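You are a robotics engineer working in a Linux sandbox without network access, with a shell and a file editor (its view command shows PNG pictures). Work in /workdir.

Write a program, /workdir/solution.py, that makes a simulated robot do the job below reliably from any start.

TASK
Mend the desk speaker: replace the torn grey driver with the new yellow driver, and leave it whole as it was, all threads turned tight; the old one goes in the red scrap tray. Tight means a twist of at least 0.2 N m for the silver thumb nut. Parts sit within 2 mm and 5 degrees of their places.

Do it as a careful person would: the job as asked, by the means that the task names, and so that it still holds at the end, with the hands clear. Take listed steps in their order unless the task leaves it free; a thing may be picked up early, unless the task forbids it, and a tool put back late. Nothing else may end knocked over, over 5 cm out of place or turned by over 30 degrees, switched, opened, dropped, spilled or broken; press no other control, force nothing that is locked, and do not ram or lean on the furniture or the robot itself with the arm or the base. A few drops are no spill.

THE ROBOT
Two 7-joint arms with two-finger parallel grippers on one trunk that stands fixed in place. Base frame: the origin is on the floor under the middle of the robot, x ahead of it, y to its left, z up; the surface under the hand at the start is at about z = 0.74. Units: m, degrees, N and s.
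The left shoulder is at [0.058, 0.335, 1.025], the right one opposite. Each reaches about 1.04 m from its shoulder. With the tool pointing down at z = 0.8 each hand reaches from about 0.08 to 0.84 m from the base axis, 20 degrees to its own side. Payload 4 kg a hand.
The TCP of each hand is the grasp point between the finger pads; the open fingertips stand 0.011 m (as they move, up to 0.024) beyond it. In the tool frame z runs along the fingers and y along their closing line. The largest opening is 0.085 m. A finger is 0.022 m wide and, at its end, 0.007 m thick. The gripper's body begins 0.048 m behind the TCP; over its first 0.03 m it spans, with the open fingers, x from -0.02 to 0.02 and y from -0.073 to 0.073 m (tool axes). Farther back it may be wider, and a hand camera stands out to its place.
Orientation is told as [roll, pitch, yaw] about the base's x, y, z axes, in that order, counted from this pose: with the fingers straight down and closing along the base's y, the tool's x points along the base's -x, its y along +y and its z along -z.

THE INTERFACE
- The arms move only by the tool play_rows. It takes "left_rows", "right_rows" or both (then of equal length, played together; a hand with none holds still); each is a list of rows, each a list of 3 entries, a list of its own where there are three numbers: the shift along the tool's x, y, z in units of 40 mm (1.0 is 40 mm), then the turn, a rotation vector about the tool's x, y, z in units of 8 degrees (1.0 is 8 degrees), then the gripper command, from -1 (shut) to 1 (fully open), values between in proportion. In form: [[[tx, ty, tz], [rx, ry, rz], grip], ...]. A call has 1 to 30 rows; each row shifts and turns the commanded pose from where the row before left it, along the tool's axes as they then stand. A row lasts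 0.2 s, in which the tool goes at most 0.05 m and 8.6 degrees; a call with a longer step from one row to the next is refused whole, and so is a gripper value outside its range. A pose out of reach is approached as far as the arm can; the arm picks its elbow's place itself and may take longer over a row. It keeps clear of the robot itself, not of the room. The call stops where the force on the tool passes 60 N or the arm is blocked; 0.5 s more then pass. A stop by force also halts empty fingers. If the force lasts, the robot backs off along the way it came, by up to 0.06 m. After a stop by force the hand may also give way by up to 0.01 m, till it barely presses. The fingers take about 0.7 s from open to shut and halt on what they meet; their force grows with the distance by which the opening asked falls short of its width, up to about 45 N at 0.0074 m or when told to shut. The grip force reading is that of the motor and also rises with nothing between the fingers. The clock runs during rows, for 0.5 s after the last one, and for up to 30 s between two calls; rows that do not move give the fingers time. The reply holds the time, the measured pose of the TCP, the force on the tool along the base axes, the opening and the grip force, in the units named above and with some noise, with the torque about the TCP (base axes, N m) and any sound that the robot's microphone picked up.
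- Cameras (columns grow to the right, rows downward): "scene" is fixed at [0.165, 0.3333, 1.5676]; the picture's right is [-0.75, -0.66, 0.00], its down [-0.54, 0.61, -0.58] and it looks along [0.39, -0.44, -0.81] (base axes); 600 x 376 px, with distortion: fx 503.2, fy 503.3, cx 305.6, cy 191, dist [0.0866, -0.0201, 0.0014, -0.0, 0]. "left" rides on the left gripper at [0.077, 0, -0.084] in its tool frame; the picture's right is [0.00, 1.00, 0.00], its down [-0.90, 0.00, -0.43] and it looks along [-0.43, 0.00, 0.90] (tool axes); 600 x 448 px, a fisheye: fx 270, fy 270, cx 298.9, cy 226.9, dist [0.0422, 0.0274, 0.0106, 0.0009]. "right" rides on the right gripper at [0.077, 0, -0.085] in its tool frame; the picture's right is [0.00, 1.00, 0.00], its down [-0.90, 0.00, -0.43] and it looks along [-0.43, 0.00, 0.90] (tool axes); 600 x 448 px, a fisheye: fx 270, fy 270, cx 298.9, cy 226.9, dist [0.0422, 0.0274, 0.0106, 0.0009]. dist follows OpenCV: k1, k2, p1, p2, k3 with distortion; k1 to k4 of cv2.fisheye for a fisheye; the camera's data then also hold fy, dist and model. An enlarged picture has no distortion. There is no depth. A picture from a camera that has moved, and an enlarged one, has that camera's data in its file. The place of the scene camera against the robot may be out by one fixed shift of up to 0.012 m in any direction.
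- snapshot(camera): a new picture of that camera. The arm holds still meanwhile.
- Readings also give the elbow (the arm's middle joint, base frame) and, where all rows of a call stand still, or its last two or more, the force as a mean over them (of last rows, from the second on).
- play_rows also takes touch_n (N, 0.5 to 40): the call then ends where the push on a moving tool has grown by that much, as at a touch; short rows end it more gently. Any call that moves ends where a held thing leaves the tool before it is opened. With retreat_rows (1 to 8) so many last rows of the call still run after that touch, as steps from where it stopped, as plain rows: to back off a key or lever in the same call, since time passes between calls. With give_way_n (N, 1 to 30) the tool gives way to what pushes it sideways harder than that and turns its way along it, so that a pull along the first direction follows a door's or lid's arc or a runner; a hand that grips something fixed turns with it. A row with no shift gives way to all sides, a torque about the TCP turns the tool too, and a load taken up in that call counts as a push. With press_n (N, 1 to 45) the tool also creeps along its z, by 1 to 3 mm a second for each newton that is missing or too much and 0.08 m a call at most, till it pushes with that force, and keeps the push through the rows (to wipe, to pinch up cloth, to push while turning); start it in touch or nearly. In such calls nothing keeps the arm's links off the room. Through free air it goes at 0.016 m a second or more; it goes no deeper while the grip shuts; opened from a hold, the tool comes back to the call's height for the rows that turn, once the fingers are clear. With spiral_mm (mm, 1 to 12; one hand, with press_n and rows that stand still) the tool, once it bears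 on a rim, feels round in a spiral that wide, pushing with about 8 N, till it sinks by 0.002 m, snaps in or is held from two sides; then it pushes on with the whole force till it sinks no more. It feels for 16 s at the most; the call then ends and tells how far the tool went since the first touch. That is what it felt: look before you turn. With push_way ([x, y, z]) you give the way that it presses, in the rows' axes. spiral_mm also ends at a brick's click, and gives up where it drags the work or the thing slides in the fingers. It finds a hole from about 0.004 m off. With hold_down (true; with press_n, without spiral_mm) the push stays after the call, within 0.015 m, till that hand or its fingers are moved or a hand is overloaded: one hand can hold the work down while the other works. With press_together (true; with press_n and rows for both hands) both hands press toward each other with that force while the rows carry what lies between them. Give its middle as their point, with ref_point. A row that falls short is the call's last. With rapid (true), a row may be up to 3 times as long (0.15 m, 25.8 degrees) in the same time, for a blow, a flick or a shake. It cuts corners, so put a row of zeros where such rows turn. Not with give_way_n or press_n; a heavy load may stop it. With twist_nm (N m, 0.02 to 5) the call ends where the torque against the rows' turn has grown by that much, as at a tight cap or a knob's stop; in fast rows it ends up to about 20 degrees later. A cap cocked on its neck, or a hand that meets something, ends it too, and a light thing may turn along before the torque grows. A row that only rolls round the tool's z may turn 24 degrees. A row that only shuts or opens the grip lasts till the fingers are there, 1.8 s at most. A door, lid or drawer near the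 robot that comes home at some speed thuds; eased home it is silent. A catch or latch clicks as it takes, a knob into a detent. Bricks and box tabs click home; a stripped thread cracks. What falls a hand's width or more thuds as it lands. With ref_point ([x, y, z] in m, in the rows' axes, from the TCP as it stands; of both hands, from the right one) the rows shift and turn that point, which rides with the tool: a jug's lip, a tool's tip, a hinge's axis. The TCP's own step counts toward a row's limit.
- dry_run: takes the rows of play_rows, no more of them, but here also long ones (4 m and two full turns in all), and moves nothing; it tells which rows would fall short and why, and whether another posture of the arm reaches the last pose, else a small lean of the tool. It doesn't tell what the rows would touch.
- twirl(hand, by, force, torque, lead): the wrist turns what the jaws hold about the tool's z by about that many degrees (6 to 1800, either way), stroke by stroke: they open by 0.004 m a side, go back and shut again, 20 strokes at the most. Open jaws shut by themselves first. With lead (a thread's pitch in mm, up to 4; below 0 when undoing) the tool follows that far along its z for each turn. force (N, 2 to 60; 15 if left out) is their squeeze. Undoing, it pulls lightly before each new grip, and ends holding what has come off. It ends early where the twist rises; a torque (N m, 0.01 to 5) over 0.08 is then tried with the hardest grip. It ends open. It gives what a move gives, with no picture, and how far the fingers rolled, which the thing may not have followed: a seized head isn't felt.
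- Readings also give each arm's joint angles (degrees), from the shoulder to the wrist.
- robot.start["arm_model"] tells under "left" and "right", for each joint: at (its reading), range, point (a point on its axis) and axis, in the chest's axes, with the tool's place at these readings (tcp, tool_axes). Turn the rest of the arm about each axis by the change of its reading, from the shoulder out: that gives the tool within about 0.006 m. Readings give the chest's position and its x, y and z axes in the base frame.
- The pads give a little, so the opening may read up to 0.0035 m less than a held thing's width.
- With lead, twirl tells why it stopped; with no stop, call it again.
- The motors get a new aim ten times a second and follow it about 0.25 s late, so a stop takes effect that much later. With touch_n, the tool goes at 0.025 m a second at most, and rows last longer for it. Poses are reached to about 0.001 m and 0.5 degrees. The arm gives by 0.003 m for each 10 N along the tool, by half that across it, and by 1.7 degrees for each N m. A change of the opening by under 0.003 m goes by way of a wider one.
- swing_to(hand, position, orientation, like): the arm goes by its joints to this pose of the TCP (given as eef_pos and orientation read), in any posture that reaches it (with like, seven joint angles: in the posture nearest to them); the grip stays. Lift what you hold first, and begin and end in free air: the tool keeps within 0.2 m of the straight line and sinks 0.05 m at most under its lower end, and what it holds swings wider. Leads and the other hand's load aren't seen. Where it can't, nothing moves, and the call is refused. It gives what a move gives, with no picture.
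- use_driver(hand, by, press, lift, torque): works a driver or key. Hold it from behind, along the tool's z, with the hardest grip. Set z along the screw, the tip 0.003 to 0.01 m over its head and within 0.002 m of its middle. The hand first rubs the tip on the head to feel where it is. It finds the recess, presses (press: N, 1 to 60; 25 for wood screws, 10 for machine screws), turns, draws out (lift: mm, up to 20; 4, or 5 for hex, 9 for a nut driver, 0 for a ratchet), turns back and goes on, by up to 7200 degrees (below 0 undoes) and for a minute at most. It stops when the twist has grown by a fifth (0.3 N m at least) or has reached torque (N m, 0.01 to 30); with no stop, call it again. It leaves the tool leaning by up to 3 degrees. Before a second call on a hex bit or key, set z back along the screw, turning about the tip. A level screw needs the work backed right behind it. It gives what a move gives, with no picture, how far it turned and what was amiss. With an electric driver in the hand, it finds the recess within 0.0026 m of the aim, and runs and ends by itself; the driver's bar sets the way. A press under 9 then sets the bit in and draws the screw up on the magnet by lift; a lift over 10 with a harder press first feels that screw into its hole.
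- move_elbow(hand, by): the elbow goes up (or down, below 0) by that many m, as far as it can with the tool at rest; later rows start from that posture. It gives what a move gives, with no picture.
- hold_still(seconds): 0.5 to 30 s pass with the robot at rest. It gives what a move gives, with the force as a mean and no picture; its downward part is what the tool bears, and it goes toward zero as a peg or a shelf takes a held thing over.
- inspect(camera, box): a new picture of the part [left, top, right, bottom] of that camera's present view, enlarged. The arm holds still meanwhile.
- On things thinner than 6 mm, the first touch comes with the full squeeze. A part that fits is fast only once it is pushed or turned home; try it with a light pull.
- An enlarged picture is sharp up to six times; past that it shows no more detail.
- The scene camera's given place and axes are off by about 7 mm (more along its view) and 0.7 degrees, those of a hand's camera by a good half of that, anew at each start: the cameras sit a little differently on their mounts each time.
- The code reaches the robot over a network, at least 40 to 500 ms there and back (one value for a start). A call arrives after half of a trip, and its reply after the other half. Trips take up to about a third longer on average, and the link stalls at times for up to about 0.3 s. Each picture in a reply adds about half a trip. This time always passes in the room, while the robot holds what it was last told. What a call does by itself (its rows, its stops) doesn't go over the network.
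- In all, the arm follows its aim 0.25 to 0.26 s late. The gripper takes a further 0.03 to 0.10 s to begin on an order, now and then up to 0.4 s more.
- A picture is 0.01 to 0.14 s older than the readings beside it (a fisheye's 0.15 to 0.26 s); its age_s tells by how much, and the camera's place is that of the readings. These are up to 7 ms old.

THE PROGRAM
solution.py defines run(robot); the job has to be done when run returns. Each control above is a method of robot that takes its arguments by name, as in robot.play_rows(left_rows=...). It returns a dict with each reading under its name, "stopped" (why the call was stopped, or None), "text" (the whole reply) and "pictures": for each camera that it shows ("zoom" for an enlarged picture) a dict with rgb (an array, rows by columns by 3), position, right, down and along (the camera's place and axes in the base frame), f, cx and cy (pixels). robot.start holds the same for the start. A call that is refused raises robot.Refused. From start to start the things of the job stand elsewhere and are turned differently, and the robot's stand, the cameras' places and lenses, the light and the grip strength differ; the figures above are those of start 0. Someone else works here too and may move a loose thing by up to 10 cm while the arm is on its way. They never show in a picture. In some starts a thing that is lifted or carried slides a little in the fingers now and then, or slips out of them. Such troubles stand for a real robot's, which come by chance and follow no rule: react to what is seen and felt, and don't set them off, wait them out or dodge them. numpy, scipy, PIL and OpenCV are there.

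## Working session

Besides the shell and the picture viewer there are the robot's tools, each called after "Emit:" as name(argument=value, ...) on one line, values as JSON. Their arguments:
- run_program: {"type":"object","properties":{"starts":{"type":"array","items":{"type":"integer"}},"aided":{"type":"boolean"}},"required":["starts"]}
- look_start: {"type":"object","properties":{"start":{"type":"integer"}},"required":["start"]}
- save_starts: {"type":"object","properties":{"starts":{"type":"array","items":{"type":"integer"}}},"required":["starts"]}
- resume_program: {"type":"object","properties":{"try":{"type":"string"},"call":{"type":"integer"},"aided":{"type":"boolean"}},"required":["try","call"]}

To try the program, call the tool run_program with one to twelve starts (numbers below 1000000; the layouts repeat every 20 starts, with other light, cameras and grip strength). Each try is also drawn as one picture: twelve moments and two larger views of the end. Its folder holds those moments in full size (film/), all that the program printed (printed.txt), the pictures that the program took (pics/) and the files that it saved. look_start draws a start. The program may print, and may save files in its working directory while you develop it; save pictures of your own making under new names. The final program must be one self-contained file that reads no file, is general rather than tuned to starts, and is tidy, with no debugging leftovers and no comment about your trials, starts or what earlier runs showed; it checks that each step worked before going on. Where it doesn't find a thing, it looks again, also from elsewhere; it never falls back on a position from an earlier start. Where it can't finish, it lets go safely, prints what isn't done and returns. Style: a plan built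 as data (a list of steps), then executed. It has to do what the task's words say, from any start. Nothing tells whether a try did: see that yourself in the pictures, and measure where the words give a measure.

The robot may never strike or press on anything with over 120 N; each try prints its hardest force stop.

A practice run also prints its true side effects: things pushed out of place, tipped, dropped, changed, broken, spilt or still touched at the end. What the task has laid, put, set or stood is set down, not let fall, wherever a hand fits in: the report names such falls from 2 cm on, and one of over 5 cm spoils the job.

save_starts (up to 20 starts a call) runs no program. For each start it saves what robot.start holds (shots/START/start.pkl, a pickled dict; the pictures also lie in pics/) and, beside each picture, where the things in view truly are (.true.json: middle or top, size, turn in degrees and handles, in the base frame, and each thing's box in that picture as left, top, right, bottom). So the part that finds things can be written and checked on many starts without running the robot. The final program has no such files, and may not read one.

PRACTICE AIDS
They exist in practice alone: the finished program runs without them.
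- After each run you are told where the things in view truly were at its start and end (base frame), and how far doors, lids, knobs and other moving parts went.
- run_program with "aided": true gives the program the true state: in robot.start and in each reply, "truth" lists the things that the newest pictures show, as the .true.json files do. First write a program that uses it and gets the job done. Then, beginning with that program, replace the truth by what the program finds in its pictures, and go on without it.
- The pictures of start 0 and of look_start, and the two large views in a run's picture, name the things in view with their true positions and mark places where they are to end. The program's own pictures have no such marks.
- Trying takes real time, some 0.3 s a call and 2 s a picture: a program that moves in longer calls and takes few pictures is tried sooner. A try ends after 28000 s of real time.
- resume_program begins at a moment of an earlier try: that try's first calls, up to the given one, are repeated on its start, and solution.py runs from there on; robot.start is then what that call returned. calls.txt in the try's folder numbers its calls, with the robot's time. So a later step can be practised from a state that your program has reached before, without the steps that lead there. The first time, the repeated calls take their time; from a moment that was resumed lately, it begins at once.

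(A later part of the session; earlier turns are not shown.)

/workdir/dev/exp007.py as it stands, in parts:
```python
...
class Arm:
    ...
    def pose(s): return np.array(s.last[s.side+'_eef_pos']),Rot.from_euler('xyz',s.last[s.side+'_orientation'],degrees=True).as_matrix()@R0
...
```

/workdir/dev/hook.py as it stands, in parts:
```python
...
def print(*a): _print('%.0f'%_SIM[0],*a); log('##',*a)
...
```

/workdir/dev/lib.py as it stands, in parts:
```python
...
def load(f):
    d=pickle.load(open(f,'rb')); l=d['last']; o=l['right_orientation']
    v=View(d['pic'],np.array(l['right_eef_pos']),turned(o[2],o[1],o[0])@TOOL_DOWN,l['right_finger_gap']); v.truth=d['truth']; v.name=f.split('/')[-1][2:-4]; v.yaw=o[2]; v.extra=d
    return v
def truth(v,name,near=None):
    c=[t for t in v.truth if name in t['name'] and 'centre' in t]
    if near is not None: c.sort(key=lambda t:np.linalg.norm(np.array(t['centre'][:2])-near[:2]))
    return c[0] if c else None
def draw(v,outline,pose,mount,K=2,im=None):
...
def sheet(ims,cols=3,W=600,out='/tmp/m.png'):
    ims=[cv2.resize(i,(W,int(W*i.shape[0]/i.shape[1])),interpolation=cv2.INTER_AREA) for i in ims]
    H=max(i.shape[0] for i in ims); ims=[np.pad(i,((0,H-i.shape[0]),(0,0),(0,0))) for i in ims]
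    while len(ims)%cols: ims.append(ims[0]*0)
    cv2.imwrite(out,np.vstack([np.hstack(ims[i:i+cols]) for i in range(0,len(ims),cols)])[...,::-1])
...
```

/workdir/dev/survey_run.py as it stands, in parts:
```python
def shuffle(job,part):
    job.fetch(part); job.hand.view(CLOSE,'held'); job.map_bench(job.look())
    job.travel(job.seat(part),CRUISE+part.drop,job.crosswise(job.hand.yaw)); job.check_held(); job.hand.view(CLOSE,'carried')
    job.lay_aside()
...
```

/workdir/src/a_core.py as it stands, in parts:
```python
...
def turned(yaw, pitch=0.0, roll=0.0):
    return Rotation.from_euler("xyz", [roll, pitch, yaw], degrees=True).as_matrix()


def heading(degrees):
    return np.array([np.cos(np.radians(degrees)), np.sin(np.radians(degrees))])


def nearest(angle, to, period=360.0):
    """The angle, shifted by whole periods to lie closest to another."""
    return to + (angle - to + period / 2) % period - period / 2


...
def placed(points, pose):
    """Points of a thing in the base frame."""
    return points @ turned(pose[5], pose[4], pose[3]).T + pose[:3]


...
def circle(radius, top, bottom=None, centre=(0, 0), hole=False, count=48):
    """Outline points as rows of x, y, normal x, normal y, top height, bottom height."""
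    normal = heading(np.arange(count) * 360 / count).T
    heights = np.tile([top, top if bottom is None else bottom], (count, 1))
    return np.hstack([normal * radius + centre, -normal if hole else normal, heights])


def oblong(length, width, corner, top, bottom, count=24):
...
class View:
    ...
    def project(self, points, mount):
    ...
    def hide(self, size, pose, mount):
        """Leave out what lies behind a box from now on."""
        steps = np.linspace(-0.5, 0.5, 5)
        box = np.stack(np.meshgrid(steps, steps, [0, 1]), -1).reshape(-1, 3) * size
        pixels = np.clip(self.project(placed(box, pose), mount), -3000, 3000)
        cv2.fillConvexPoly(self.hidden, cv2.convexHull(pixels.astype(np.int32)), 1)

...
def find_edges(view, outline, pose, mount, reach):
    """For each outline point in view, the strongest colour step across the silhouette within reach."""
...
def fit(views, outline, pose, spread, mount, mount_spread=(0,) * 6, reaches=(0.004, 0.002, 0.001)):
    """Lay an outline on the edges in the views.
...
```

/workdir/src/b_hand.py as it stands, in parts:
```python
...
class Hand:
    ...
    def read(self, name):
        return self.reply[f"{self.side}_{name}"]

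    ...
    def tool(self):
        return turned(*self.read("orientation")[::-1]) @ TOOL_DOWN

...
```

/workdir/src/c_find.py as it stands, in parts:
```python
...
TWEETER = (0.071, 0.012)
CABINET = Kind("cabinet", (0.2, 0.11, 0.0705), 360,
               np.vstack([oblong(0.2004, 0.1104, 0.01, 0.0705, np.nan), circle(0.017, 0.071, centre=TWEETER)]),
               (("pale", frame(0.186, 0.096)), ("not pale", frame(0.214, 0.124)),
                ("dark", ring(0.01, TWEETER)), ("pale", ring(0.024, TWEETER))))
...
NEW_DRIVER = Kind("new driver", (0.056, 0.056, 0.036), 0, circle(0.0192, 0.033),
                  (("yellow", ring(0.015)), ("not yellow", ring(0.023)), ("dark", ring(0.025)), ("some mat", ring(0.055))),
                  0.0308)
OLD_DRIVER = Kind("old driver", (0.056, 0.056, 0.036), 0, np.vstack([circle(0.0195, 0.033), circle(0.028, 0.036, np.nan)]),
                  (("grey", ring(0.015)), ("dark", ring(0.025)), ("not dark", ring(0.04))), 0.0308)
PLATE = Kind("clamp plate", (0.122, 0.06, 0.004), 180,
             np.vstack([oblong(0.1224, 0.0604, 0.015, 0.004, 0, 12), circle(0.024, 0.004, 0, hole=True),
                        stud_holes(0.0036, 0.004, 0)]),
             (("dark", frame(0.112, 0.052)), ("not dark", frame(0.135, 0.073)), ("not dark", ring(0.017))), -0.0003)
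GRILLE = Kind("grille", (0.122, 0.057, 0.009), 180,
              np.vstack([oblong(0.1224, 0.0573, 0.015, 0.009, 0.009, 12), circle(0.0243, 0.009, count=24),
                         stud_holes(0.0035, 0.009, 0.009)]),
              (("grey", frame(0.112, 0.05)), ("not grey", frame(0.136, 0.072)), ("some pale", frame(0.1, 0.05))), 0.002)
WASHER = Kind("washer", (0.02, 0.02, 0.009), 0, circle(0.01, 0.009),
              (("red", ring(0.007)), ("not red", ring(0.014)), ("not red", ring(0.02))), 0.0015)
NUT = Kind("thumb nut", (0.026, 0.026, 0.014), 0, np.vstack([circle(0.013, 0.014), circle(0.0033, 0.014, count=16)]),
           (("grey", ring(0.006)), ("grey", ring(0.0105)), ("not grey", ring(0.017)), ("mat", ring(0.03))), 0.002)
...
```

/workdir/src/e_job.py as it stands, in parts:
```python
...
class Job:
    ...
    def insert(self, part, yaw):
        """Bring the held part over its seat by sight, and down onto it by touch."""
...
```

View /tmp/m.png

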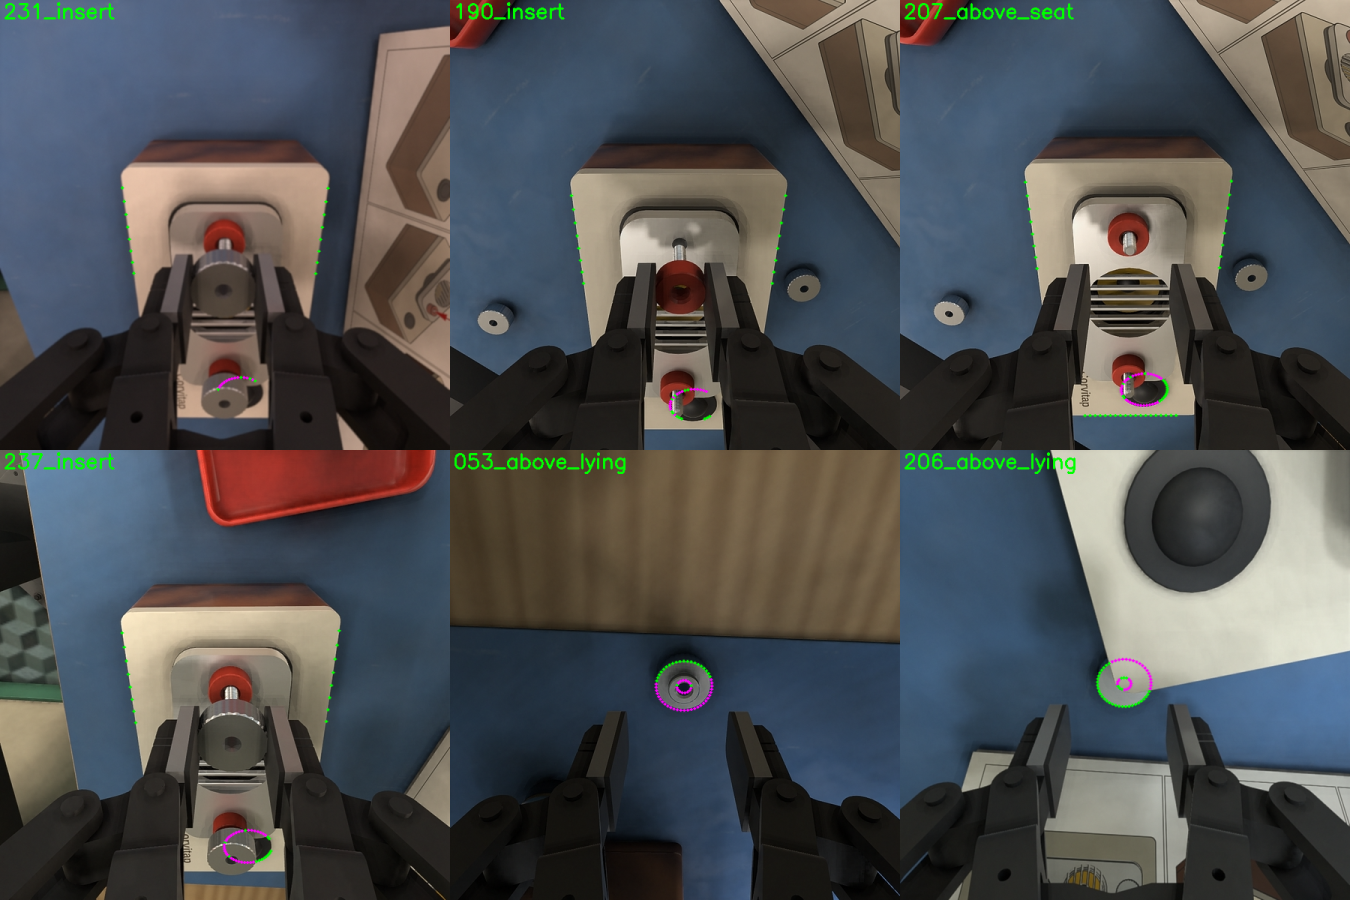

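```bash
cd /workdir && f() { grep -vE '^      view' | sed 's/ j7.*el [-0-9.]*//; s/ e \[/[/; s/  */ /g' | cut -c1-150; }; sed -n '/== unscrew inner/,$p' runs/022_start7/log.txt | f | sed -n '5,12p'; echo; for s in 0 1 5 7 9 13 14; do echo $s $(grep -E 'fit.*above_seat cabinet' runs/022_start$s/log.txt | sed 's/.*yaw //; s/ tilt.*//' | tr '\n' ' ' | sed 's/\.0//g'); done; sed -n '/== start nut inner/,$p' runs/022_start5/log.txt | f | grep -vE 'stroke.* y-3[0-9][0-9].*g 0.02[56][0-9]* 1[0-9].[0-9] *XX' | awk '/==/||NR<0||/insert|pull|fit|STOP/{print}' | head -42
```

```text
 15 lower_over 26.8 [ 0.4039 -0.1123 0.8647] y-317[-0.6 -0.1 -0.9] [ 0.2 -0.1 -0. ] F [0.3, -0.3, -0.3] T -0.04 g 0.0397 0.1 
 17 stroke 28.4 [ 0.4046 -0.1124 0.8652] y-317[ 0.2 -0.1 -0.1] [ 0.1 -0.2 -0. ] F [1.7, -1.2, 0.3] T -0.02 g 0.0255 38.7 
 18 stroke 31.8 [ 0.4043 -0.1133 0.8655] y-97[-0.1 -1. -0.4] [-0. -0.2 -0. ] F [-2.9, -0.9, -3.9] T -0.03 g 0.0255 39.0 
 19 stroke 38.0 [ 0.4051 -0.1123 0.867 ] y-317[ 0.6 -0.1 0.8] [-0. -0.3 -0.3] F [1.5, -2.4, 0.9] T 0.06 g 0.0252 11.5 
 20 stroke 41.3 [ 0.4058 -0.1134 0.8676] y-97[ 1.2 -1.1 0.6] [-0.1 -0.2 0.2] F [-1.1, -4.2, -1.8] T -0.01 g 0.0252 11.3 
 21 stroke 47.5 [ 0.4057 -0.1131 0.8676] y-317[ 1.2 -0.9 0.8] [-0.1 -0.1 -0. ] F [2.4, -3.4, 1.0] T -0.02 g 0.0259 15.0 
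 22 stroke 51.0 [ 0.404 -0.1144 0.8681] y-97[-0.7 -2. 0.5] [-0.4 0.1 -0.1] F [-1.3, -2.8, -1.8] T -0.05 g 0.0251 12.8 
 23 stroke 56.3 [ 0.4051 -0.1122 0.8687] y-317[0.6 0. 1.2] [ 0.1 -0.1 0.2] F [2.8, -2.2, -0.2] T -0.01 g 0.0262 15.3 

0 -93 -93 -93 -93 -93 -93 -93 -93 -93 -93 -93 -93
1 -135 -134 -134 -134 -134 -134 -134 -134 -134 -134 -134 -134 -134 -134 -134 -134 -135 -135 -135 -135 -135 -135
5 -65 -60 -60 -59 -59 -59 -59 -59 -59 -59 -59 -59 -59 -60 -59 -59
7 -100 -86 -86 -86 -85 -85 -85 -85 -85 -85 -85 -85 -85 -85
9 -130 -127 -127 -127 -127 -127 -127 -127 -127 -127 -127 -127 -128 -128 -128 -130 -130 -130
13 -122 -120 -120 -120 -120 -120 -120 -120 -120 -120 -120 -120 -120 -120 -120 -120 -120 -120
14 -68 -62 -62 -61 -61 -61 -61 -61 -61 -61 -60 -60 -60
== start nut inner nut sim 444 real 753
 fit 198_above_lying thumb nut [ 0.4008 -0.382 0.74 0. 0. 0. ] moved [-0.3 -1.1 0. ] share 1.00 err [-0.2 0. ] z 0.74 yaw -75.0 tilt 0
 fit 203_insert thumb nut [ 0.4012 -0.2407 0.8658 0. 0. -114.2983] moved [-0.2 -0.7 0. ] share 0.66 err [-0.8 -0.7] z 0.866 yaw 48.0 tilt 0
 fit 203_insert cabinet [ 0.3875 -0.2197 0.74 0. 0. 301.8164] moved [-1.3 -0.7 0. ] share 0.88 err [-0.5 -0.7] z 0.74 yaw -59.0 tilt 0
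204 insert 457.9 [ 0.3995 -0.239 0.8805] y-114[-0.4 -0.4 -0.1] [ 0. 0. -0.1] F [0.4, 0.2, 0.1] T 0.02 g 0.0251 45.0 
205 insert 459.2 [ 0.401 -0.2384 0.8747] y-114[1.1 0.2 7. ] [ 0.1 -0. -0.1] F [0.4, 0.3, 0.6] T 0.0 g 0.0251 45.4 STOP the force on the tool changed b
206 insert 465.7 [ 0.4001 -0.2396 0.8698] y-114[-0.9 -1.2 -4.9] [-0.5 0.3 0.1] F [-1.2, -0.7, 0.9] T 0.03 g 0.0251 45.8 STOP it sank and bears again, 
211 pull 487.0 [ 0.3995 -0.2395 0.869 ] y-334[-0.7 -0.2 -2.7] [-0. -0.1 -0. ] F [-0.6, 0.6, -2.6] T -0.04 g 0.0251 10.4 
215 pull 501.4 [ 0.399 -0.2404 0.8718] y-334[-1.5 -0.8 -4. ] [0. 0. 0.] F [2.7, -1.2, -0.8] T 0.02 g 0.0253 11.2 
216 start_nut 502.8 [ 0.399 -0.2404 0.8718] y-334[-1. -0.6 2.1] [-0. 0.1 0.2] F [-0.3, -3.4, 0.7] T -0.03 g 0.0253 11.1 STOP the force on the tool cha
219 pull 515.8 [ 0.3991 -0.2405 0.8697] y-335[ 1.7 0.7 -4. ] [-0.1 0.3 -0.3] F [2.6, -0.6, -0.1] T 0.04 g 0.0252 10.6 STOP the force on the tool chang
220 pull 516.7 [ 0.3991 -0.2405 0.8697] y-335[0. 0. 0.] [-0.1 0.3 -0. ] F [2.7, 0.8, 0.6] T -0.01 g 0.0252 10.8 
== run down inner nut sim 517 real 876
236 stroke 587.7 [ 0.3995 -0.2391 0.8635] y-208[-0.3 0.2 -2.5] [ -0.3 0.1 126. ] F [0.3, -0.6, -0.1] T -0.01 g 0.0253 11.5 STOP the torque grew by the
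== start nut outer nut sim 589 real 1006
 fit 239_above_lying thumb nut [ 0.341 -0.3392 0.74 0. 0. 0. ] moved [ 0.6 -0.1 0. ] share 1.00 err [0. 0.8] z 0.74 yaw -115.0 tilt 0
 fit 244_insert thumb nut [ 0.3496 -0.1601 0.8603 0. 0. -98.9877] moved [ 0.1 -0.8 0. ] share 0.68 err [-0.4 -1.1] z 0.86 yaw 97.0 tilt 1
 fit 244_insert cabinet [ 0.3886 -0.2191 0.74 0. 0. 300.5695] moved [1.1 0.6 0. ] share 1.00 err [-0.4 -0.1] z 0.74 yaw -60.0 tilt 0
245 insert 604.9 [ 0.3518 -0.1541 0.8803] y-99[-0.8 1.1 -0.3] [-0. -0.1 -0.1] F [0.2, -0.7, 0.2] T -0.05 g 0.0253 45.8 
246 insert 606.4 [ 0.3525 -0.1559 0.8759] y-99[-0.1 -0.7 8.2] [-0. -0.2 -0. ] F [-0.2, -0.4, 0.3] T 0.0 g 0.0253 45.7 STOP the force on the tool chang
247 insert 615.5 [ 0.3498 -0.1569 0.8709] y-99[-2.7 -1. -5. ] [0.3 0.5 0.3] F [0.4, 0.2, 0.3] T -0.01 g 0.0253 45.5 STOP it sank and bears again, or i
252 pull 637.0 [ 0.3529 -0.1567 0.8695] y-319[ 1.8 0.7 -2.5] [ 0.1 -0. 0.1] F [-0.7, 1.8, -0.5] T 0.01 g 0.0253 9.3 
256 pull 651.1 [ 0.353 -0.1566 0.8694] y-319[ 0.3 0.1 -4. ] [ 0.3 -0.2 -0.2] F [-0.6, 2.2, 0.3] T -0.07 g 0.0249 11.0 STOP the force on the tool chang
257 pull 652.0 [ 0.353 -0.1565 0.8694] y-319[0. 0.1 0. ] [-0.1 -0.1 0.1] F [2.4, 1.6, -0.3] T 0.03 g 0.0249 10.9 
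== level outer nut sim 652 real 1118
259 stroke 658.7 [ 0.3525 -0.1579 0.8703] y-117[-0.2 0.2 -0.2] [ -0.9 -0.3 -157.7] F [-2.4, -1.0, 0.2] T 0.0 g 0.0252 12.0 STOP the torque grew by the
261 stroke 662.4 [ 0.3526 -0.1578 0.8698] y-123[-0.1 0.2 -0.7] [ -1.3 0.1 -163.9] F [0.4, 0.7, -0.1] T -0.01 g 0.0251 10.6 STOP the torque grew by the
263 stroke 665.8 [ 0.3519 -0.1595 0.8695] y-102[-0.7 -1.5 -0.8] [ 0.5 -0.3 -143.3] F [-1.0, -3.4, -0.1] T -0.05 g 0.0252 12.3 STOP the torque grew by 
264 stroke 666.8 [ 0.3517 -0.1592 0.8691] y-106[-0.2 0.3 0.2] [ 0.5 -0.4 -143.3] F [-0.1, 1.2, -0.8] T -0.01 g 0.0252 10.8 STOP the torque grew by the
266 stroke 670.1 [ 0.3517 -0.1581 0.87 ] y-111[-0.8 -0.2 -0.4] [ -0.4 -0.4 -152.5] F [-1.0, -0.9, 1.3] T -0.05 g 0.0253 12.0 STOP the torque grew by t
268 stroke 673.6 [ 0.3517 -0.1573 0.8701] y-118[-0.8 0.6 -0.4] [ -0.6 -0.1 -159.6] F [0.0, 0.4, 0.5] T -0.03 g 0.0252 10.7 STOP the torque grew by the
270 stroke 677.0 [ 0.3516 -0.1586 0.8711] y-102[-0.8 -0.6 0.7] [ 0.5 -0.1 -142.8] F [-1.5, 0.8, 1.6] T -0.07 g 0.0255 12.1 STOP the torque grew by the
271 stroke 678.1 [ 0.3513 -0.158 0.8711] y-111[-0.3 0.6 0.6] [ 0.2 -0.1 -149.2] F [-0.6, -0.6, 0.4] T -0.03 g 0.0251 10.8 STOP the torque grew by the 
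273 stroke 681.6 [ 0.3512 -0.1577 0.8699] y-116[-1.2 0.2 -0.3] [ -0.7 0. -157.3] F [0.0, 0.9, 0.1] T 0.0 g 0.0251 10.9 STOP the torque grew by the amo
275 stroke 684.9 [ 0.3514 -0.1581 0.8694] y-102[-1. -0.1 -0.8] [ -0.4 0.1 -143. ] F [-0.2, -0.2, -0.9] T -0.04 g 0.0253 13.0 STOP the torque grew by t
276 stroke 685.9 [ 0.3511 -0.1583 0.8691] y-105[-0.3 -0.2 0.3] [ -1. 0.1 -143.2] F [-0.3, -0.7, 0.2] T -0.04 g 0.0253 12.8 STOP the torque grew by the
278 stroke 689.2 [ 0.3506 -0.1585 0.8698] y-111[-1.7 -0.5 -0.3] [ -0.5 0. -151.6] F [-0.1, 0.8, -0.7] T -0.05 g 0.0251 10.6 STOP the torque grew by th
280 stroke 692.8 [ 0.3509 -0.157 0.8705] y-122[-1.4 0.9 0.3] [ -0.5 -0.1 -162.7] F [-0.4, 0.0, -0.3] T -0.04 g 0.0253 11.1 STOP the torque grew by the
282 stroke 696.2 [ 0.3508 -0.1584 0.8704] y-105[-1.5 -0.4 0.2] [ -0.3 -0.5 -145.9] F [0.9, 0.1, 0.0] T -0.04 g 0.026 14.5 STOP the torque grew by the 
284 stroke 699.5 [ 0.3509 -0.1576 0.8705] y-103[-1.4 0.3 0.4] [ -0.1 0.4 -144.4] F [-1.4, 0.5, -0.7] T -0.01 g 0.0256 14.1 STOP the torque grew by the
285 stroke 700.5 [ 0.3507 -0.1579 0.8704] y-110[-0.2 -0.3 0.5] [ -0.5 0.6 -146.9] F [-0.5, 1.1, 0.5] T -0.02 g 0.0252 13.8 STOP the torque grew by the
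 fit 288_find cabinet [ 0.3881 -0.2165 0.74 0. 0. 300.6471] moved [-0.9 -0.4 0. ] share 0.93 err [1.1 0.5] z 0.74 yaw -60.0 tilt 0
```

```bash
cd /workdir && f() { grep -vE '^      view' | sed 's/ j7.*el [-0-9.]*//; s/ e \[/[/; s/  */ /g; s/\] \[[-0-9. ]*\] F/] F/' | cut -c1-${1:-125}; }; sed -n '/^206 /,/^236 /p' runs/022_start5/log.txt | f; grep -E '^ *(211|215)\b' runs/022_start5/calls.txt | cut -c1-300
```

```text
206 insert 465.7 [ 0.4001 -0.2396 0.8698] y-114[-0.9 -1.2 -4.9] F [-1.2, -0.7, 0.9] T 0.03 g 0.0251 45.8 STOP it sank and bea
207 stroke 466.6 [ 0.4001 -0.2396 0.8697] y-114[ 0. 0. -0.1] F [-1.6, 0.8, 0.1] T -0.03 g 0.0251 11.8 
208 stroke 472.9 [ 0.4005 -0.2389 0.8687] y-334[ 0.4 0.7 -1.1] F [0.7, 3.1, 2.9] T 0.01 g 0.0251 10.8 
209 stroke 478.2 [ 0.3997 -0.2403 0.8703] y-114[ 0.1 -1. -0.8] F [0.7, 1.4, 0.4] T -0.01 g 0.0259 12.0 
210 stroke 484.6 [ 0.4002 -0.2393 0.8677] y-334[ 0.5 0.1 -3.3] F [1.1, 3.1, 1.9] T 0.03 g 0.0251 9.2 
211 pull 487.0 [ 0.3995 -0.2395 0.869 ] y-334[-0.7 -0.2 -2.7] F [-0.6, 0.6, -2.6] T -0.04 g 0.0251 10.4 
212 start_nut 487.9 [ 0.3998 -0.2397 0.8694] y-334[-0.2 -0.3 -0.3] F [-0.2, -0.9, -3.1] T 0.02 g 0.0251 9.4 
213 stroke 493.4 [ 0.3999 -0.2396 0.8737] y-114[ 0.3 -0.3 2. ] F [2.7, -1.0, -0.2] T -0.01 g 0.0259 13.4 
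214 stroke 499.7 [ 0.4005 -0.2396 0.8718] y-334[ 0.8 -0.3 -0.2] F [2.1, 0.5, 2.6] T 0.0 g 0.0253 10.9 
215 pull 501.4 [ 0.399 -0.2404 0.8718] y-334[-1.5 -0.8 -4. ] F [2.7, -1.2, -0.8] T 0.02 g 0.0253 11.2 
216 start_nut 502.8 [ 0.399 -0.2404 0.8718] y-334[-1. -0.6 2.1] F [-0.3, -3.4, 0.7] T -0.03 g 0.0253 11.1 STOP the force on t
217 stroke 508.3 [ 0.3997 -0.2382 0.8719] y-114[0.1 1.1 0.2] F [-2.5, 0.2, 0.9] T -0.05 g 0.0258 12.8 
218 stroke 514.7 [ 0.3974 -0.2412 0.8697] y-334[-2.3 -2.1 -2.1] F [-3.9, -3.3, 0.9] T 0.01 g 0.0252 10.7 
219 pull 515.8 [ 0.3991 -0.2405 0.8697] y-335[ 1.7 0.7 -4. ] F [2.6, -0.6, -0.1] T 0.04 g 0.0252 10.6 STOP the force on the t
220 pull 516.7 [ 0.3991 -0.2405 0.8697] y-335[0. 0. 0.] F [2.7, 0.8, 0.6] T -0.01 g 0.0252 10.8 
== run down inner nut sim 517 real 876
221 stroke 522.2 [ 0.4002 -0.24 0.8717] y-114[ 0.6 -0.7 0.6] F [4.9, -0.9, -1.1] T -0.03 g 0.0261 12.9 
222 stroke 525.5 [ 0.3973 -0.2412 0.8695] y-334[-2.4 -1.8 -1.1] F [-1.1, -5.0, 0.2] T 0.01 g 0.0252 10.7 
223 stroke 530.8 [ 0.3975 -0.2396 0.8711] y-114[-2.1 -0.3 0.6] F [-2.9, 1.1, -0.5] T 0.0 g 0.0259 12.7 
224 stroke 534.7 [ 0.3978 -0.2394 0.8694] y-334[-1.5 -0.1 -0.6] F [-5.8, -2.3, 0.0] T 0.02 g 0.0253 11.6 
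225 stroke 540.4 [ 0.3995 -0.239 0.8699] y-114[-0.1 0.3 0. ] F [1.9, -0.7, 0.6] T -0.01 g 0.0262 13.0 
226 stroke 543.9 [ 0.3995 -0.2386 0.8678] y-334[-0.1 0.6 -1.5] F [2.4, -4.8, -1.1] T 0.0 g 0.0252 11.1 
227 stroke 550.3 [ 0.3982 -0.2394 0.8671] y-114[-1.4 -0.1 -2.2] F [-0.6, -0.4, 5.1] T -0.05 g 0.0254 13.0 
228 stroke 553.6 [ 0.3982 -0.2395 0.8642] y-334[-1.2 -0.2 -4.1] F [-1.7, -2.6, -0.5] T 0.01 g 0.0252 10.8 
229 stroke 558.5 [ 0.3987 -0.2388 0.8669] y-114[-0.9 0.5 -1.8] F [-3.1, 0.7, -0.1] T 0.01 g 0.0256 12.7 
230 stroke 561.8 [ 0.3996 -0.2386 0.8647] y-334[ 0.1 0.6 -3.1] F [-1.9, -1.3, -0.7] T -0.04 g 0.0253 10.5 
231 stroke 566.6 [ 0.3994 -0.2396 0.8663] y-114[-0.2 -0.3 -1.8] F [-0.3, 2.4, 1.7] T 0.0 g 0.0259 13.2 
232 stroke 570.4 [ 0.3993 -0.2403 0.8639] y-334[-0.3 -1. -3.3] F [-0.5, -4.3, 0.4] T 0.01 g 0.0251 9.8 
233 stroke 575.3 [ 0.3983 -0.2392 0.8658] y-114[-1.3 0.1 -1.6] F [-3.1, 0.9, 0.5] T -0.03 g 0.0261 13.7 
234 stroke 580.2 [ 0.3987 -0.24 0.8635] y-334[-0.7 -0.7 -3.1] F [-2.2, -2.6, -0.7] T 0.05 g 0.025 10.8 
235 stroke 585.0 [ 0.4006 -0.2391 0.8654] y-114[ 1. 0.2 -1.4] F [1.8, -1.7, -0.7] T -0.01 g 0.0257 13.4 
236 stroke 587.7 [ 0.3995 -0.2391 0.8635] y-208[-0.3 0.2 -2.5] F [0.3, -0.6, -0.1] T -0.01 g 0.0253 11.5 STOP the torque grew
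211 487.0 s play_rows
215 501.4 s play_rows
```

```bash
cd /workdir/dev && cat > t_near.py <<'E'
from lib import *
fs=[f for f in sorted(glob.glob('../runs/022_*/z_*.pkl')) if 'above_seat' in f or 'insert' in f or 'calibrate' in f]
import random; random.seed(1); random.shuffle(fs)
vs=[]
for f in fs[:70]:
    v=load(f); m=v.extra['mount']; t=truth(v,'cabinet')
    if 'calibrate' in f or t is None: continue
    p,_,s=fit([v],CABINET.outline,v.extra['cabinet'],(.003,.003,0,0,0,1.5),m,reaches=(0.003,0.0015,0.001))
    if s>0.85: vs.append((v,p,m))
print(len(vs))
for b in np.arange(0.060,0.0712,0.001):
    o=oblong(0.2004,0.1104,0.01,np.nan,b); hit=[];off=[]
    for v,p,m in vs:
        e=find_edges(v,o,p,m,0.003)
        if e:
            d=((v.project(placed(e[0],p),m)-e[1])*e[2]).sum(1); hit+=list(e[3]&(abs(d)<1.2))
    print('%.3f'%b,len(hit),'%.2f'%np.mean(hit))
v=load(glob.glob('../runs/022_start3/z_053*')[0]); t=truth(v,'silver thumb',v.tcp); print(t)
im=v.data['rgb']; c=v.project(np.array(t['centre']),v.extra['mount']).astype(int)
a=cv2.resize(im[c[1]-70:c[1]+70,c[0]-70:c[0]+70],None,fx=4,fy=4,interpolation=cv2.INTER_CUBIC)
v=load(glob.glob('../runs/020_start1/z_024*')[0]); print(truth(v,'yellow')); b=v.data['rgb'][:230,-260:]
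sheet([a,b],2,500)
E
python3 t_near.py; cd ..; for s in 0 1 7 9 13; do sed -n '/== run down/,/== tighten/p' runs/022_start$s/log.txt | grep -E '==|torque grew' | awk '/==/{printf "| %s %s ",$2,$3;next}{match($0,/0\.8[0-9]+ *\] y-?[0-9]+/); printf "%s ",substr($0,RSTART,RLENGTH)}'; echo; done
```

```text
33
0.060 0 nan
0.061 0 nan
0.062 0 nan
0.063 0 nan
0.064 0 nan
0.065 0 nan
0.066 0 nan
0.067 0 nan
0.068 0 nan
0.069 0 nan
0.070 0 nan
0.071 0 nan
{'name': 'silver thumb nut', 'centre': [0.443, -0.388, 0.747], 'size': [0.026, 0.026, 0.014], 'yaw': -101.0, 'tilt': 180, 'foot_top_z': [0.74, 0.754]}
{'name': 'new yellow driver', 'centre': [0.467, -0.363, 0.763], 'size': [0.056, 0.056, 0.036], 'yaw': -132.0, 'tilt': 69, 'foot_top_z': [0.72, 0.806]}
| run down | start nut 
| run down | start nut | level outer 0.863 ] y-191 | level inner 0.8641] y-218 | tighten outer 
| run down | start nut 
| run down | start nut | level outer 0.8644] y-224 | level inner 0.8628] y-199 | tighten outer 
| run down | start nut | level outer 0.8639] y-165 | level inner 0.863 ] y-188 | tighten outer 
numpy/_core/fromnumeric.py:3860: RuntimeWarning: Mean of empty slice.
  return _methods._mean(a, axis=axis, dtype=dtype,
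numpy/_core/_methods.py:144: RuntimeWarning: invalid value encountered in scalar divide
  ret = ret.dtype.type(ret / rcount)
```

View /tmp/m.png

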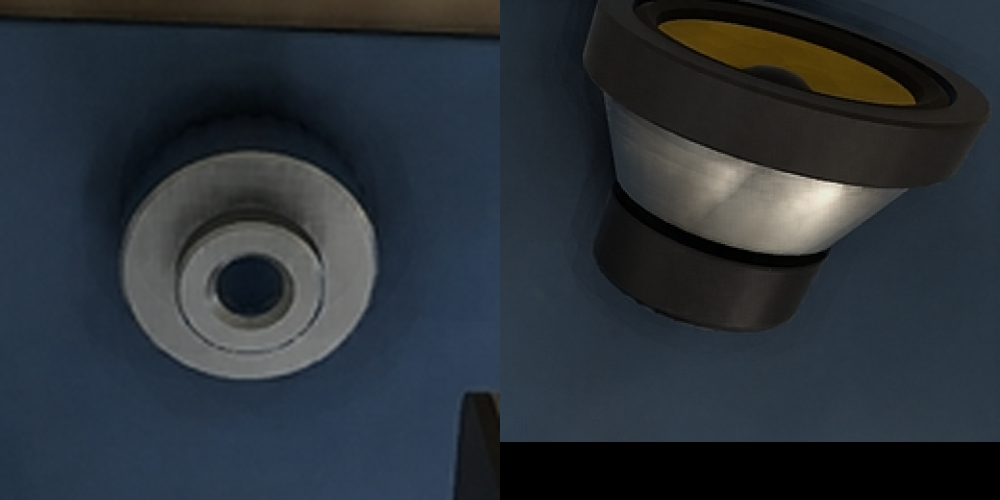

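```bash
cd /workdir/dev && python3 - <<'E'
s=open('t_near.py').read()
s=s.replace("o=oblong(0.2004,0.1104,0.01,np.nan,b)","o=oblong(0.2004,0.1104,0.01,0.0705+1e-6,b)").replace("hit+=list(e[3]&(abs(d)<1.2))","near=e[0][:,2]==b; hit+=list((e[3]&(abs(d)<1.2))[near])")
s=s[:s.index("v=load(glob.glob('../runs/022_start3")]
s+='''
v=load(glob.glob('../runs/022_start3/z_053*')[0]); m=v.extra['mount']
best=[]
for h in np.arange(0.007,0.0121,0.0005):
  for r in (0.0065,0.007,0.0075,0.008):
    o=np.vstack([circle(0.013,h),circle(r,0.014,count=24),circle(0.0033,0.014,count=16)])
    p,_,s=fit([v],o,np.array([.443,-.388,.74,0,0,0]),(.003,.003,0,0,0,0),m,reaches=(0.002,0.001,0.0006)); best.append((round(s,2),round(h,4),r))
print(sorted(best)[-6:])
'''
open('t_near.py','w').write(s)
E
python3 t_near.py
```

```text
33
0.060 192 0.66
0.061 192 0.69
0.062 192 0.69
0.063 192 0.71
0.064 192 0.69
0.065 192 0.68
0.066 192 0.69
0.067 192 0.70
0.068 192 0.81
0.069 192 0.75
0.070 192 0.70
0.071 192 0.67
[(np.float64(0.83), np.float64(0.0095), 0.007), (np.float64(0.84), np.float64(0.01), 0.0075), (np.float64(0.84), np.float64(0.0105), 0.0075), (np.float64(0.91), np.float64(0.01), 0.007), (np.float64(0.92), np.float64(0.011), 0.007), (np.float64(0.93), np.float64(0.0105), 0.007)]
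```

```bash
cd /workdir/dev && cat > t_sight.py <<'E'
from lib import *
fs=[f for f in sorted(glob.glob('../runs/022_*/z_*.pkl')) if 'above_seat' in f or 'insert' in f]
K=[NUT,WASHER,PLATE,GRILLE,NEW_DRIVER,OLD_DRIVER]
res={}
rng=np.random.default_rng(0)
for f in fs:
    v=load(f); m=v.extra['mount']; t=truth(v,'cabinet')
    if t is None: continue
    T=np.array([*t['centre'][:2],.74,0,0,t['yaw']]); pose=T+rng.normal(0,1,6)*[.001,.001,0,0,0,.4]
    if v.extra['held']:
        nm,hp=v.extra['held']; kind=[x for x in K if x.name.split()[-1] in nm][0]; v.hide(np.add(kind.size,(.006,.006,0)),hp,m)
    for name in ('old','near','near+hide'):
        o=CABINET.outline if name=='old' else np.vstack([oblong(0.2004,0.1104,0.01,0.0705,0.068),circle(0.017,0.071,centre=TWEETER)])
        if name=='near+hide':
            for al,size in ((-0.024,(0.124,0.06,0.021)),(0.023,(0.026,0.026,0.05))):
                v.hide(size,pose+[*(al*heading(pose[5])),0.07,0,0,0],m)
        p,_,s=fit([v],o,pose,(.003,.003,0,0,0,1.5),m,reaches=(0.003,0.0015,0.001))
        res.setdefault(name,[]).append([*((p[:2]-T[:2])@turned(T[5])[:2,:2]*1e3),nearest(p[5]-T[5],0),s])
for k,r in res.items():
    r=np.array(r); print(k,len(r),'mean',r.mean(0).round(2),'sd',r.std(0).round(2),'max',abs(r[:,:3]).max(0).round(1),'share',np.percentile(r[:,3],[0,2,10,50]).round(2))
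E
python3 t_sight.py
```

```text
old 163 mean [ 0.08 -0.01  0.06  0.91] sd [0.57 0.49 0.4  0.13] max [2.8 2.1 0.9] share [0.08 0.5  0.78 0.98]
near 163 mean [-0.24 -0.01  0.06  0.91] sd [0.6  0.5  0.41 0.12] max [1.8 2.3 1. ] share [0.47 0.54 0.73 0.94]
near+hide 163 mean [-0.29  0.01  0.06  0.97] sd [0.63 0.48 0.4  0.06] max [1.9 1.1 1. ] share [0.71 0.77 0.89 1.  ]
```

```bash
cd /workdir/dev && sed -i "s/for name in ('old','near','near+hide'):/for name in (0.0665,0.067,0.069,0.0705):/; s/0.0705,0.068)/0.0705,name)/; s/if name=='near+hide':/if name==0.0665:/" t_sight.py && python3 t_sight.py
```

```text
0.0665 163 mean [-0.24  0.01  0.06  0.97] sd [0.52 0.48 0.4  0.06] max [1.6 1.1 0.9] share [0.71 0.79 0.9  1.  ]
0.067 163 mean [-0.25  0.01  0.06  0.97] sd [0.56 0.48 0.4  0.06] max [1.7 1.1 0.9] share [0.71 0.74 0.88 1.  ]
0.069 163 mean [-0.32  0.01  0.06  0.97] sd [0.71 0.48 0.4  0.06] max [2.2 1.1 1.1] share [0.7  0.75 0.88 1.  ]
0.0705 163 mean [-0.35  0.01  0.07  0.97] sd [0.8  0.48 0.41 0.07] max [2.6 1.1 1.2] share [0.6  0.73 0.88 1.  ]
```

```bash
cd /workdir/dev && sed -i "s/for name in (0.0665,0.067,0.069,0.0705):/for name in (0.066,0.065,0.064,0.062,np.nan):/; s/if name==0.0665:/if name==0.066:/" t_sight.py && python3 t_sight.py
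```

```text
0.066 163 mean [-0.21  0.02  0.06  0.98] sd [0.48 0.48 0.4  0.05] max [1.4 1.1 0.9] share [0.71 0.81 0.9  1.  ]
0.065 163 mean [-0.17  0.02  0.06  0.98] sd [0.42 0.48 0.4  0.05] max [1.2 1.1 0.9] share [0.71 0.84 0.9  1.  ]
0.064 163 mean [-0.12  0.02  0.06  0.98] sd [0.37 0.48 0.4  0.04] max [1.1 1.1 0.9] share [0.74 0.84 0.93 1.  ]
0.062 163 mean [-0.02  0.02  0.06  0.98] sd [0.35 0.48 0.4  0.04] max [1.1 1.1 0.9] share [0.74 0.84 0.95 1.  ]
nan 163 mean [ 0.06 -0.01  0.06  0.98] sd [0.53 0.5  0.4  0.08] max [1.9 2.2 0.9] share [0.06 0.84 0.93 1.  ]
```

```bash
cd /workdir && for s in 1 9 13; do sed -n '/== level outer/,$p' runs/022_start$s/log.txt | grep -E '^ *[0-9]+ (tighten|stroke)|==|##' | awk '/==/{printf "\n| %s %s: ",$2,$3; on=($2=="tighten");next} on{match($0,/y-?[0-9]+/); y=substr($0,RSTART+1,RLENGTH-1); match($0,/T -?[0-9.]+/); printf "%s%s/%s ",y,($0~/STOP/?"*":""),substr($0,RSTART+2,RLENGTH-2)}' | grep -E 'tighten'; done; grep -hE 'fit.*check_seated|fit.*above_seat (thumb|washer|grille|clamp|new)' runs/022_start*/log.txt | sed 's/.*above_seat //; s/\[[^]]*\] moved//; s/ err.*//' | awk '{k=$1; s[k]=s[k]" "$NF} END{for(k in s) print k,s[k]}'; grep -hE '^ *[0-9]+ insert.*STOP it sank|^ *[0-9]+ insert.*spiral' runs/022_start*/log.txt | wc -l; grep -hE 'fit.*insert (thumb|washer|grille|clamp|new)' runs/022_start*/log.txt | sed 's/.*insert //; s/\[[^]]*\] moved//; s/  */ /g' | awk '{print}' | sed 's/ yaw.*tilt/ t/' | awk '$0!~/t 0$/ || $0~/share 0\.[0-5]/' | head -20
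```

```text
| tighten outer: -101/-0.02 -254*/0.01 -254/0.02 -287*/-0.1 -290/0.09 -293/0.24 -296/0.27 -299/0.28 -302/0.28 -302/-0.01 
| tighten inner: -105/-0.02 -122*/0.0 -122/0.02 -125*/-0.03 -128/0.19 -131/0.14 -134/0.14 -137/0.16 -140/0.15 -143/0.23 -146/0.27 -149/0.3 -149/0.25 -152/0.38 -153/0.28 -153/-0.02 
| tighten outer: -101/0.13 -102*/-0.13 -105/0.25 -108/0.11 -111/0.14 -114/0.11 -117/0.03 -120/0.14 -123/0.28 -126/0.26 -129/0.36 -129/0.46 -129/0.0 
| tighten outer: -101/-0.02 -247*/-0.06 -247/0.01 -275*/-0.12 -278/0.22 -281/0.14 -284/0.08 -287/0.2 -290/0.23 -293/0.19 -296/0.24 -299/0.2 -302/0.09 -305/0.31 -305/0.22 -308/0.37 -309/0.32 -309/-0.01 
| tighten inner: -107/-0.01 -129*/0.0 -129/0.03 -146*/0.08 -149/0.18 -152/0.18 -155/0.11 -158/0.26 -161/0.18 -164/0.34 -165/0.21 -168/0.23 -171/0.2 -174/0.36 -174/0.22 -177/0.29 -180/0.17 -181*/-0.07 -184/0.38 -184/0.34 -184/0.0 
| tighten outer: -101/0.16 -102*/-0.09 -104/0.35 -105/0.35 -105/-0.03 
| tighten outer: -99/0.05 -257*/-0.02 -257/-0.04 -284*/-0.09 -287/0.13 -290/0.12 -293/0.25 -296/0.16 -299/0.2 -302/0.24 -305/0.28 -308/0.34 -308/0.01 
| tighten inner: -105/-0.05 -120*/0.03 -120/0.05 -124*/-0.09 -128/0.21 -130/0.11 -134/0.22 -136/0.12 -140/0.22 -142/0.29 -146/0.23 -148/0.18 -152/0.19 -154/0.29 -158/0.35 -158/0.03 
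| tighten outer: -99/0.11 -99*/-0.02 -102/0.4 -103/0.35 -103/-0.03 
washer  0.77 0.85 0.92 0.92 1.00 0.96 0.92 0.83 0.88 0.81 0.83 0.83 0.85 0.81
new  1.00 1.00 1.00 1.00 1.00 1.00 1.00
grille  0.73 0.78 0.84 0.85 0.89 0.89 0.83
thumb  0.81 0.84 0.67 0.64 0.62 0.91
clamp  0.53 0.66 0.61 0.65 0.59 0.61 0.70
0
washer [0.3 1.3 0. ] share 0.47 err [0.6 0.9] z 0.861 t 0
washer [1. 1.1 0. ] share 0.52 err [1. 0.8] z 0.862 t 3
thumb nut [-0.2 -0.3 0. ] share 0.64 err [ 0. -0.7] z 0.863 t 1
thumb nut [ 0.2 -1.3 0. ] share 0.52 err [ 0.3 -1.4] z 0.862 t 1
thumb nut [-0.3 -1.7 0. ] share 0.66 err [-0.4 -1.2] z 0.862 t 1
thumb nut [-0.1 -0.4 0. ] share 0.56 err [-0.5 -1.4] z 0.863 t 0
thumb nut [-0.2 -1.3 0. ] share 0.45 err [-0. -1.4] z 0.86 t 1
clamp plate [ 0.2 -0.1 0. ] share 0.57 err [ 0.1 -1.2] z 0.863 t 0
grille [0.2 0.1 0. ] share 0.49 err [-0.6 -0.6] z 0.863 t 0
thumb nut [-0.1 -1. 0. ] share 0.70 err [-0. -1.3] z 0.86 t 1
grille [-1. -0.7 0. ] share 0.59 err [-0.3 0.8] z 0.862 t 0
washer [ 0.9 -0.3 0. ] share 0.57 err [ 0.5 -1.1] z 0.863 t 0
washer [ 0. -1.3 0. ] share 0.50 err [ 0.2 -1.5] z 0.863 t 3
thumb nut [ 0.3 -0.3 0. ] share 0.44 err [ 0.3 -0.1] z 0.862 t 1
thumb nut [ 0.4 -0.1 0. ] share 0.50 err [-0.1 -0.4] z 0.861 t 0
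washer [-0.9 1.3 0. ] share 0.48 err [-1.3 1.1] z 0.861 t 2
washer [-0.3 0.3 0. ] share 0.67 err [-0.6 0.6] z 0.861 t 4
washer [-0.6 0.4 0. ] share 0.56 err [-1.2 1.2] z 0.864 t 1
thumb nut [ 0.1 -0.8 0. ] share 0.68 err [-0.4 -1.1] z 0.86 t 1
clamp plate [-0.2 0.6 0. ] share 0.56 err [-0.4 0.9] z 0.862 t 0
```

```bash
cd /workdir/dev && cat > t_inhand.py <<'E'
from lib import *
N={'nut':(NUT,'silver thumb'),'washer':(WASHER,'rubber washer'),'plate':(PLATE,'clamp'),'grille':(GRILLE,'grille'),'driver':(NEW_DRIVER,'yellow driver')}
pat=sys.argv[1] if len(sys.argv)>1 else '022'
res={};ims=[]
for f in sorted(glob.glob(f'../runs/{pat}*/z_*insert.pkl')):
    v=load(f); m=v.extra['mount']; nm,hp=v.extra['held']; kind,tn=N[nm.split()[-1]]; t=truth(v,tn,hp)
    if t is None: continue
    p,_,s=fit([v],kind.outline,hp,(0.003,0.003,0,0,0,3*bool(kind.symmetry)),m,reaches=(0.003,0.0015,0.001))
    T=np.array(t['centre']); R=v.tool[:2,:2]
    res.setdefault(kind.name,[]).append([*((hp[:2]-T[:2])@R*1e3),*((p[:2]-T[:2])@R*1e3),(T[2]-kind.size[2]/2-hp[2])*1e3,t['tilt'],s])
    if kind in(NUT,WASHER) and len(ims)<40:
        c=v.project(p[:3]+[0,0,.007],m).astype(int)*2; ims.append((kind,draw(v,kind.outline,p,m,2)[c[1]-150:c[1]+130,c[0]-140:c[0]+140]))
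for k,r in res.items():
    r=np.array(r); print(k,len(r),'\n mean',r.mean(0).round(2),'\n sd  ',r.std(0).round(2),'\n max ',abs(r).max(0).round(1))
sheet([i for k,i in ims if k is NUT][::3][:4]+[i for k,i in ims if k is WASHER][::4][:4],4,280)
E
python3 t_inhand.py; grep -h 'insert.*it sank\|insert.*it f' ../runs/022_start*/log.txt | wc -l
```

```text
new driver 7 
 mean [-0.87  0.11 -1.06  0.18  0.16  0.    1.  ] 
 sd   [0.43 0.42 0.44 0.47 0.46 0.   0.  ] 
 max  [1.6 0.6 1.5 0.9 0.7 0.  1. ]
clamp plate 7 
 mean [-0.77  0.16 -0.75  0.29 -0.1   0.    0.63] 
 sd   [0.26 0.45 0.22 0.58 0.25 0.   0.05] 
 max  [1.1 0.6 1.1 1.1 0.6 0.  0.7]
grille 7 
 mean [-0.72  0.01 -0.62  0.04  0.07  0.    0.7 ] 
 sd   [0.73 0.19 0.53 0.39 0.28 0.   0.14] 
 max  [1.6 0.3 1.2 0.7 0.5 0.  0.9]
washer 15 
 mean [-0.32  0.07 -1.26  0.29  0.52  1.13  0.56] 
 sd   [0.42 0.24 0.38 0.53 0.34 1.54 0.07] 
 max  [1.  0.4 2.1 1.  1.2 4.  0.7]
thumb nut 18 
 mean [-0.21 -0.02 -0.92  0.08  0.07  0.78  0.61] 
 sd   [0.35 0.32 0.38 0.37 0.33 0.53 0.1 ] 
 max  [1.  0.6 1.5 0.9 0.6 2.  0.9]
14
```

View /tmp/m.png

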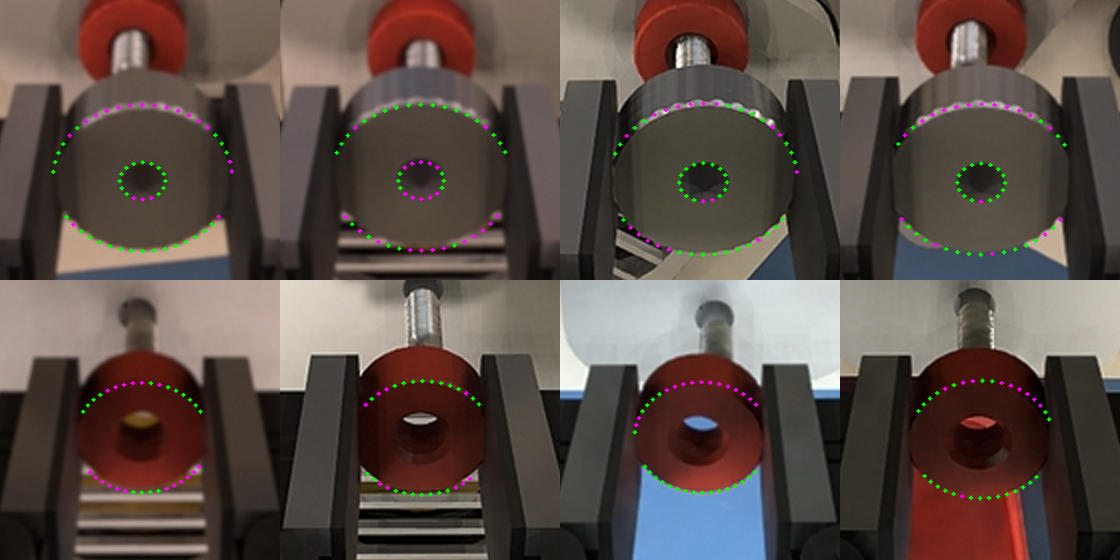

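```bash
cd /workdir/dev && cat > t_bias.py <<'E'
from lib import *
N={'nut':(NUT,'silver thumb'),'washer':(WASHER,'rubber washer'),'plate':(PLATE,'clamp'),'grille':(GRILLE,'grille'),'driver':(NEW_DRIVER,'yellow driver')}
runs=sorted(glob.glob('../runs/022*'))
data=[[load(f) for f in sorted(glob.glob(r+'/z_*.pkl')) if 'calib' in f or 'insert' in f or 'above_lying' in f] for r in runs]
for top in (0.0705,0.0695,0.0685):
    o=np.vstack([oblong(0.2004,0.1104,0.01,top,top-0.0085),circle(0.017,top+0.0005,centre=TWEETER)])
    res={}
    for vs in data:
        cal=[v for v in vs if 'calib' in v.name]
        _,m,s=fit(cal,o,cal[0].extra['cabinet'],(0.01,0.01,0,0,0,3),np.zeros(6),(0.004,0.004,0.006,0.5,0.5,0.5),(0.012,0.008,0.005,0.003,0.002,0.001,0.001))
        res.setdefault('cal',[]).append([s,0])
        for v in vs[4:]:
            R=v.tool[:2,:2]; nm=v.extra['step'].split()[-1]
            if nm not in N: continue
            kind,tn=N[nm]; t=truth(v,tn,v.tcp)
            if t is None or t['tilt']>10: continue
            T=np.array([*t['centre'][:2],v.extra['held'][1][2] if v.extra['held'] else .74,0,0,t['yaw']])
            p,_,s=fit([v],kind.outline,T,(0.003,0.003,0,0,0,3*bool(kind.symmetry)),m,reaches=(0.003,0.0015,0.001))
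            res.setdefault(nm+(' hand' if v.extra['held'] else ' mat'),[]).append((p[:2]-T[:2])@R*1e3)
            if v.extra['held']:
                t=truth(v,'cabinet'); T2=np.array([*t['centre'][:2],.74,0,0,t['yaw']]); v.hidden[:]=0
                v.hide(np.add(kind.size,(.006,.006,0)),T,m)
                for al,size in ((-0.024,(0.124,0.06,0.021)),(0.023,(0.026,0.026,0.05))): v.hide(size,T2+[*(al*heading(T2[5])),0.07,0,0,0],m)
                p,_,s=fit([v],o,T2,(.003,.003,0,0,0,1.5),m,reaches=(0.003,0.0015,0.001)); v.hidden[:]=0
                res.setdefault('cab',[]).append((p[:2]-T2[:2])@R*1e3)
    print(top,' | '.join('%s %.2f±%.2f'%(k,np.mean(r,0)[0],np.std(r,0)[0]) for k,r in sorted(res.items())))
E
python3 t_bias.py
```

```text
0.0705 cab -0.03±0.32 | cal 0.92±0.02 | driver hand -1.00±0.36 | driver mat -0.92±0.25 | grille hand -0.55±0.50 | grille mat -0.37±0.43 | nut hand -0.84±0.38 | nut mat -0.09±0.30 | plate hand -0.69±0.20 | plate mat -0.79±0.25 | washer hand -1.15±0.42 | washer mat -0.31±0.37
0.0695 cab -0.03±0.32 | cal 0.92±0.02 | driver hand -0.34±0.34 | driver mat -0.43±0.23 | grille hand 0.13±0.86 | grille mat -0.07±0.45 | nut hand -0.10±0.47 | nut mat 0.49±0.29 | plate hand -0.32±0.28 | plate mat -0.54±0.29 | washer hand -0.56±0.47 | washer mat 0.24±0.36
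0.0685 cab -0.04±0.32 | cal 0.92±0.02 | driver hand 0.14±0.34 | driver mat -0.05±0.23 | grille hand 1.09±0.55 | grille mat 0.18±0.43 | nut hand 0.60±0.53 | nut mat 1.05±0.29 | plate hand 0.08±0.28 | plate mat -0.54±0.30 | washer hand 0.14±0.53 | washer mat 0.78±0.36
```

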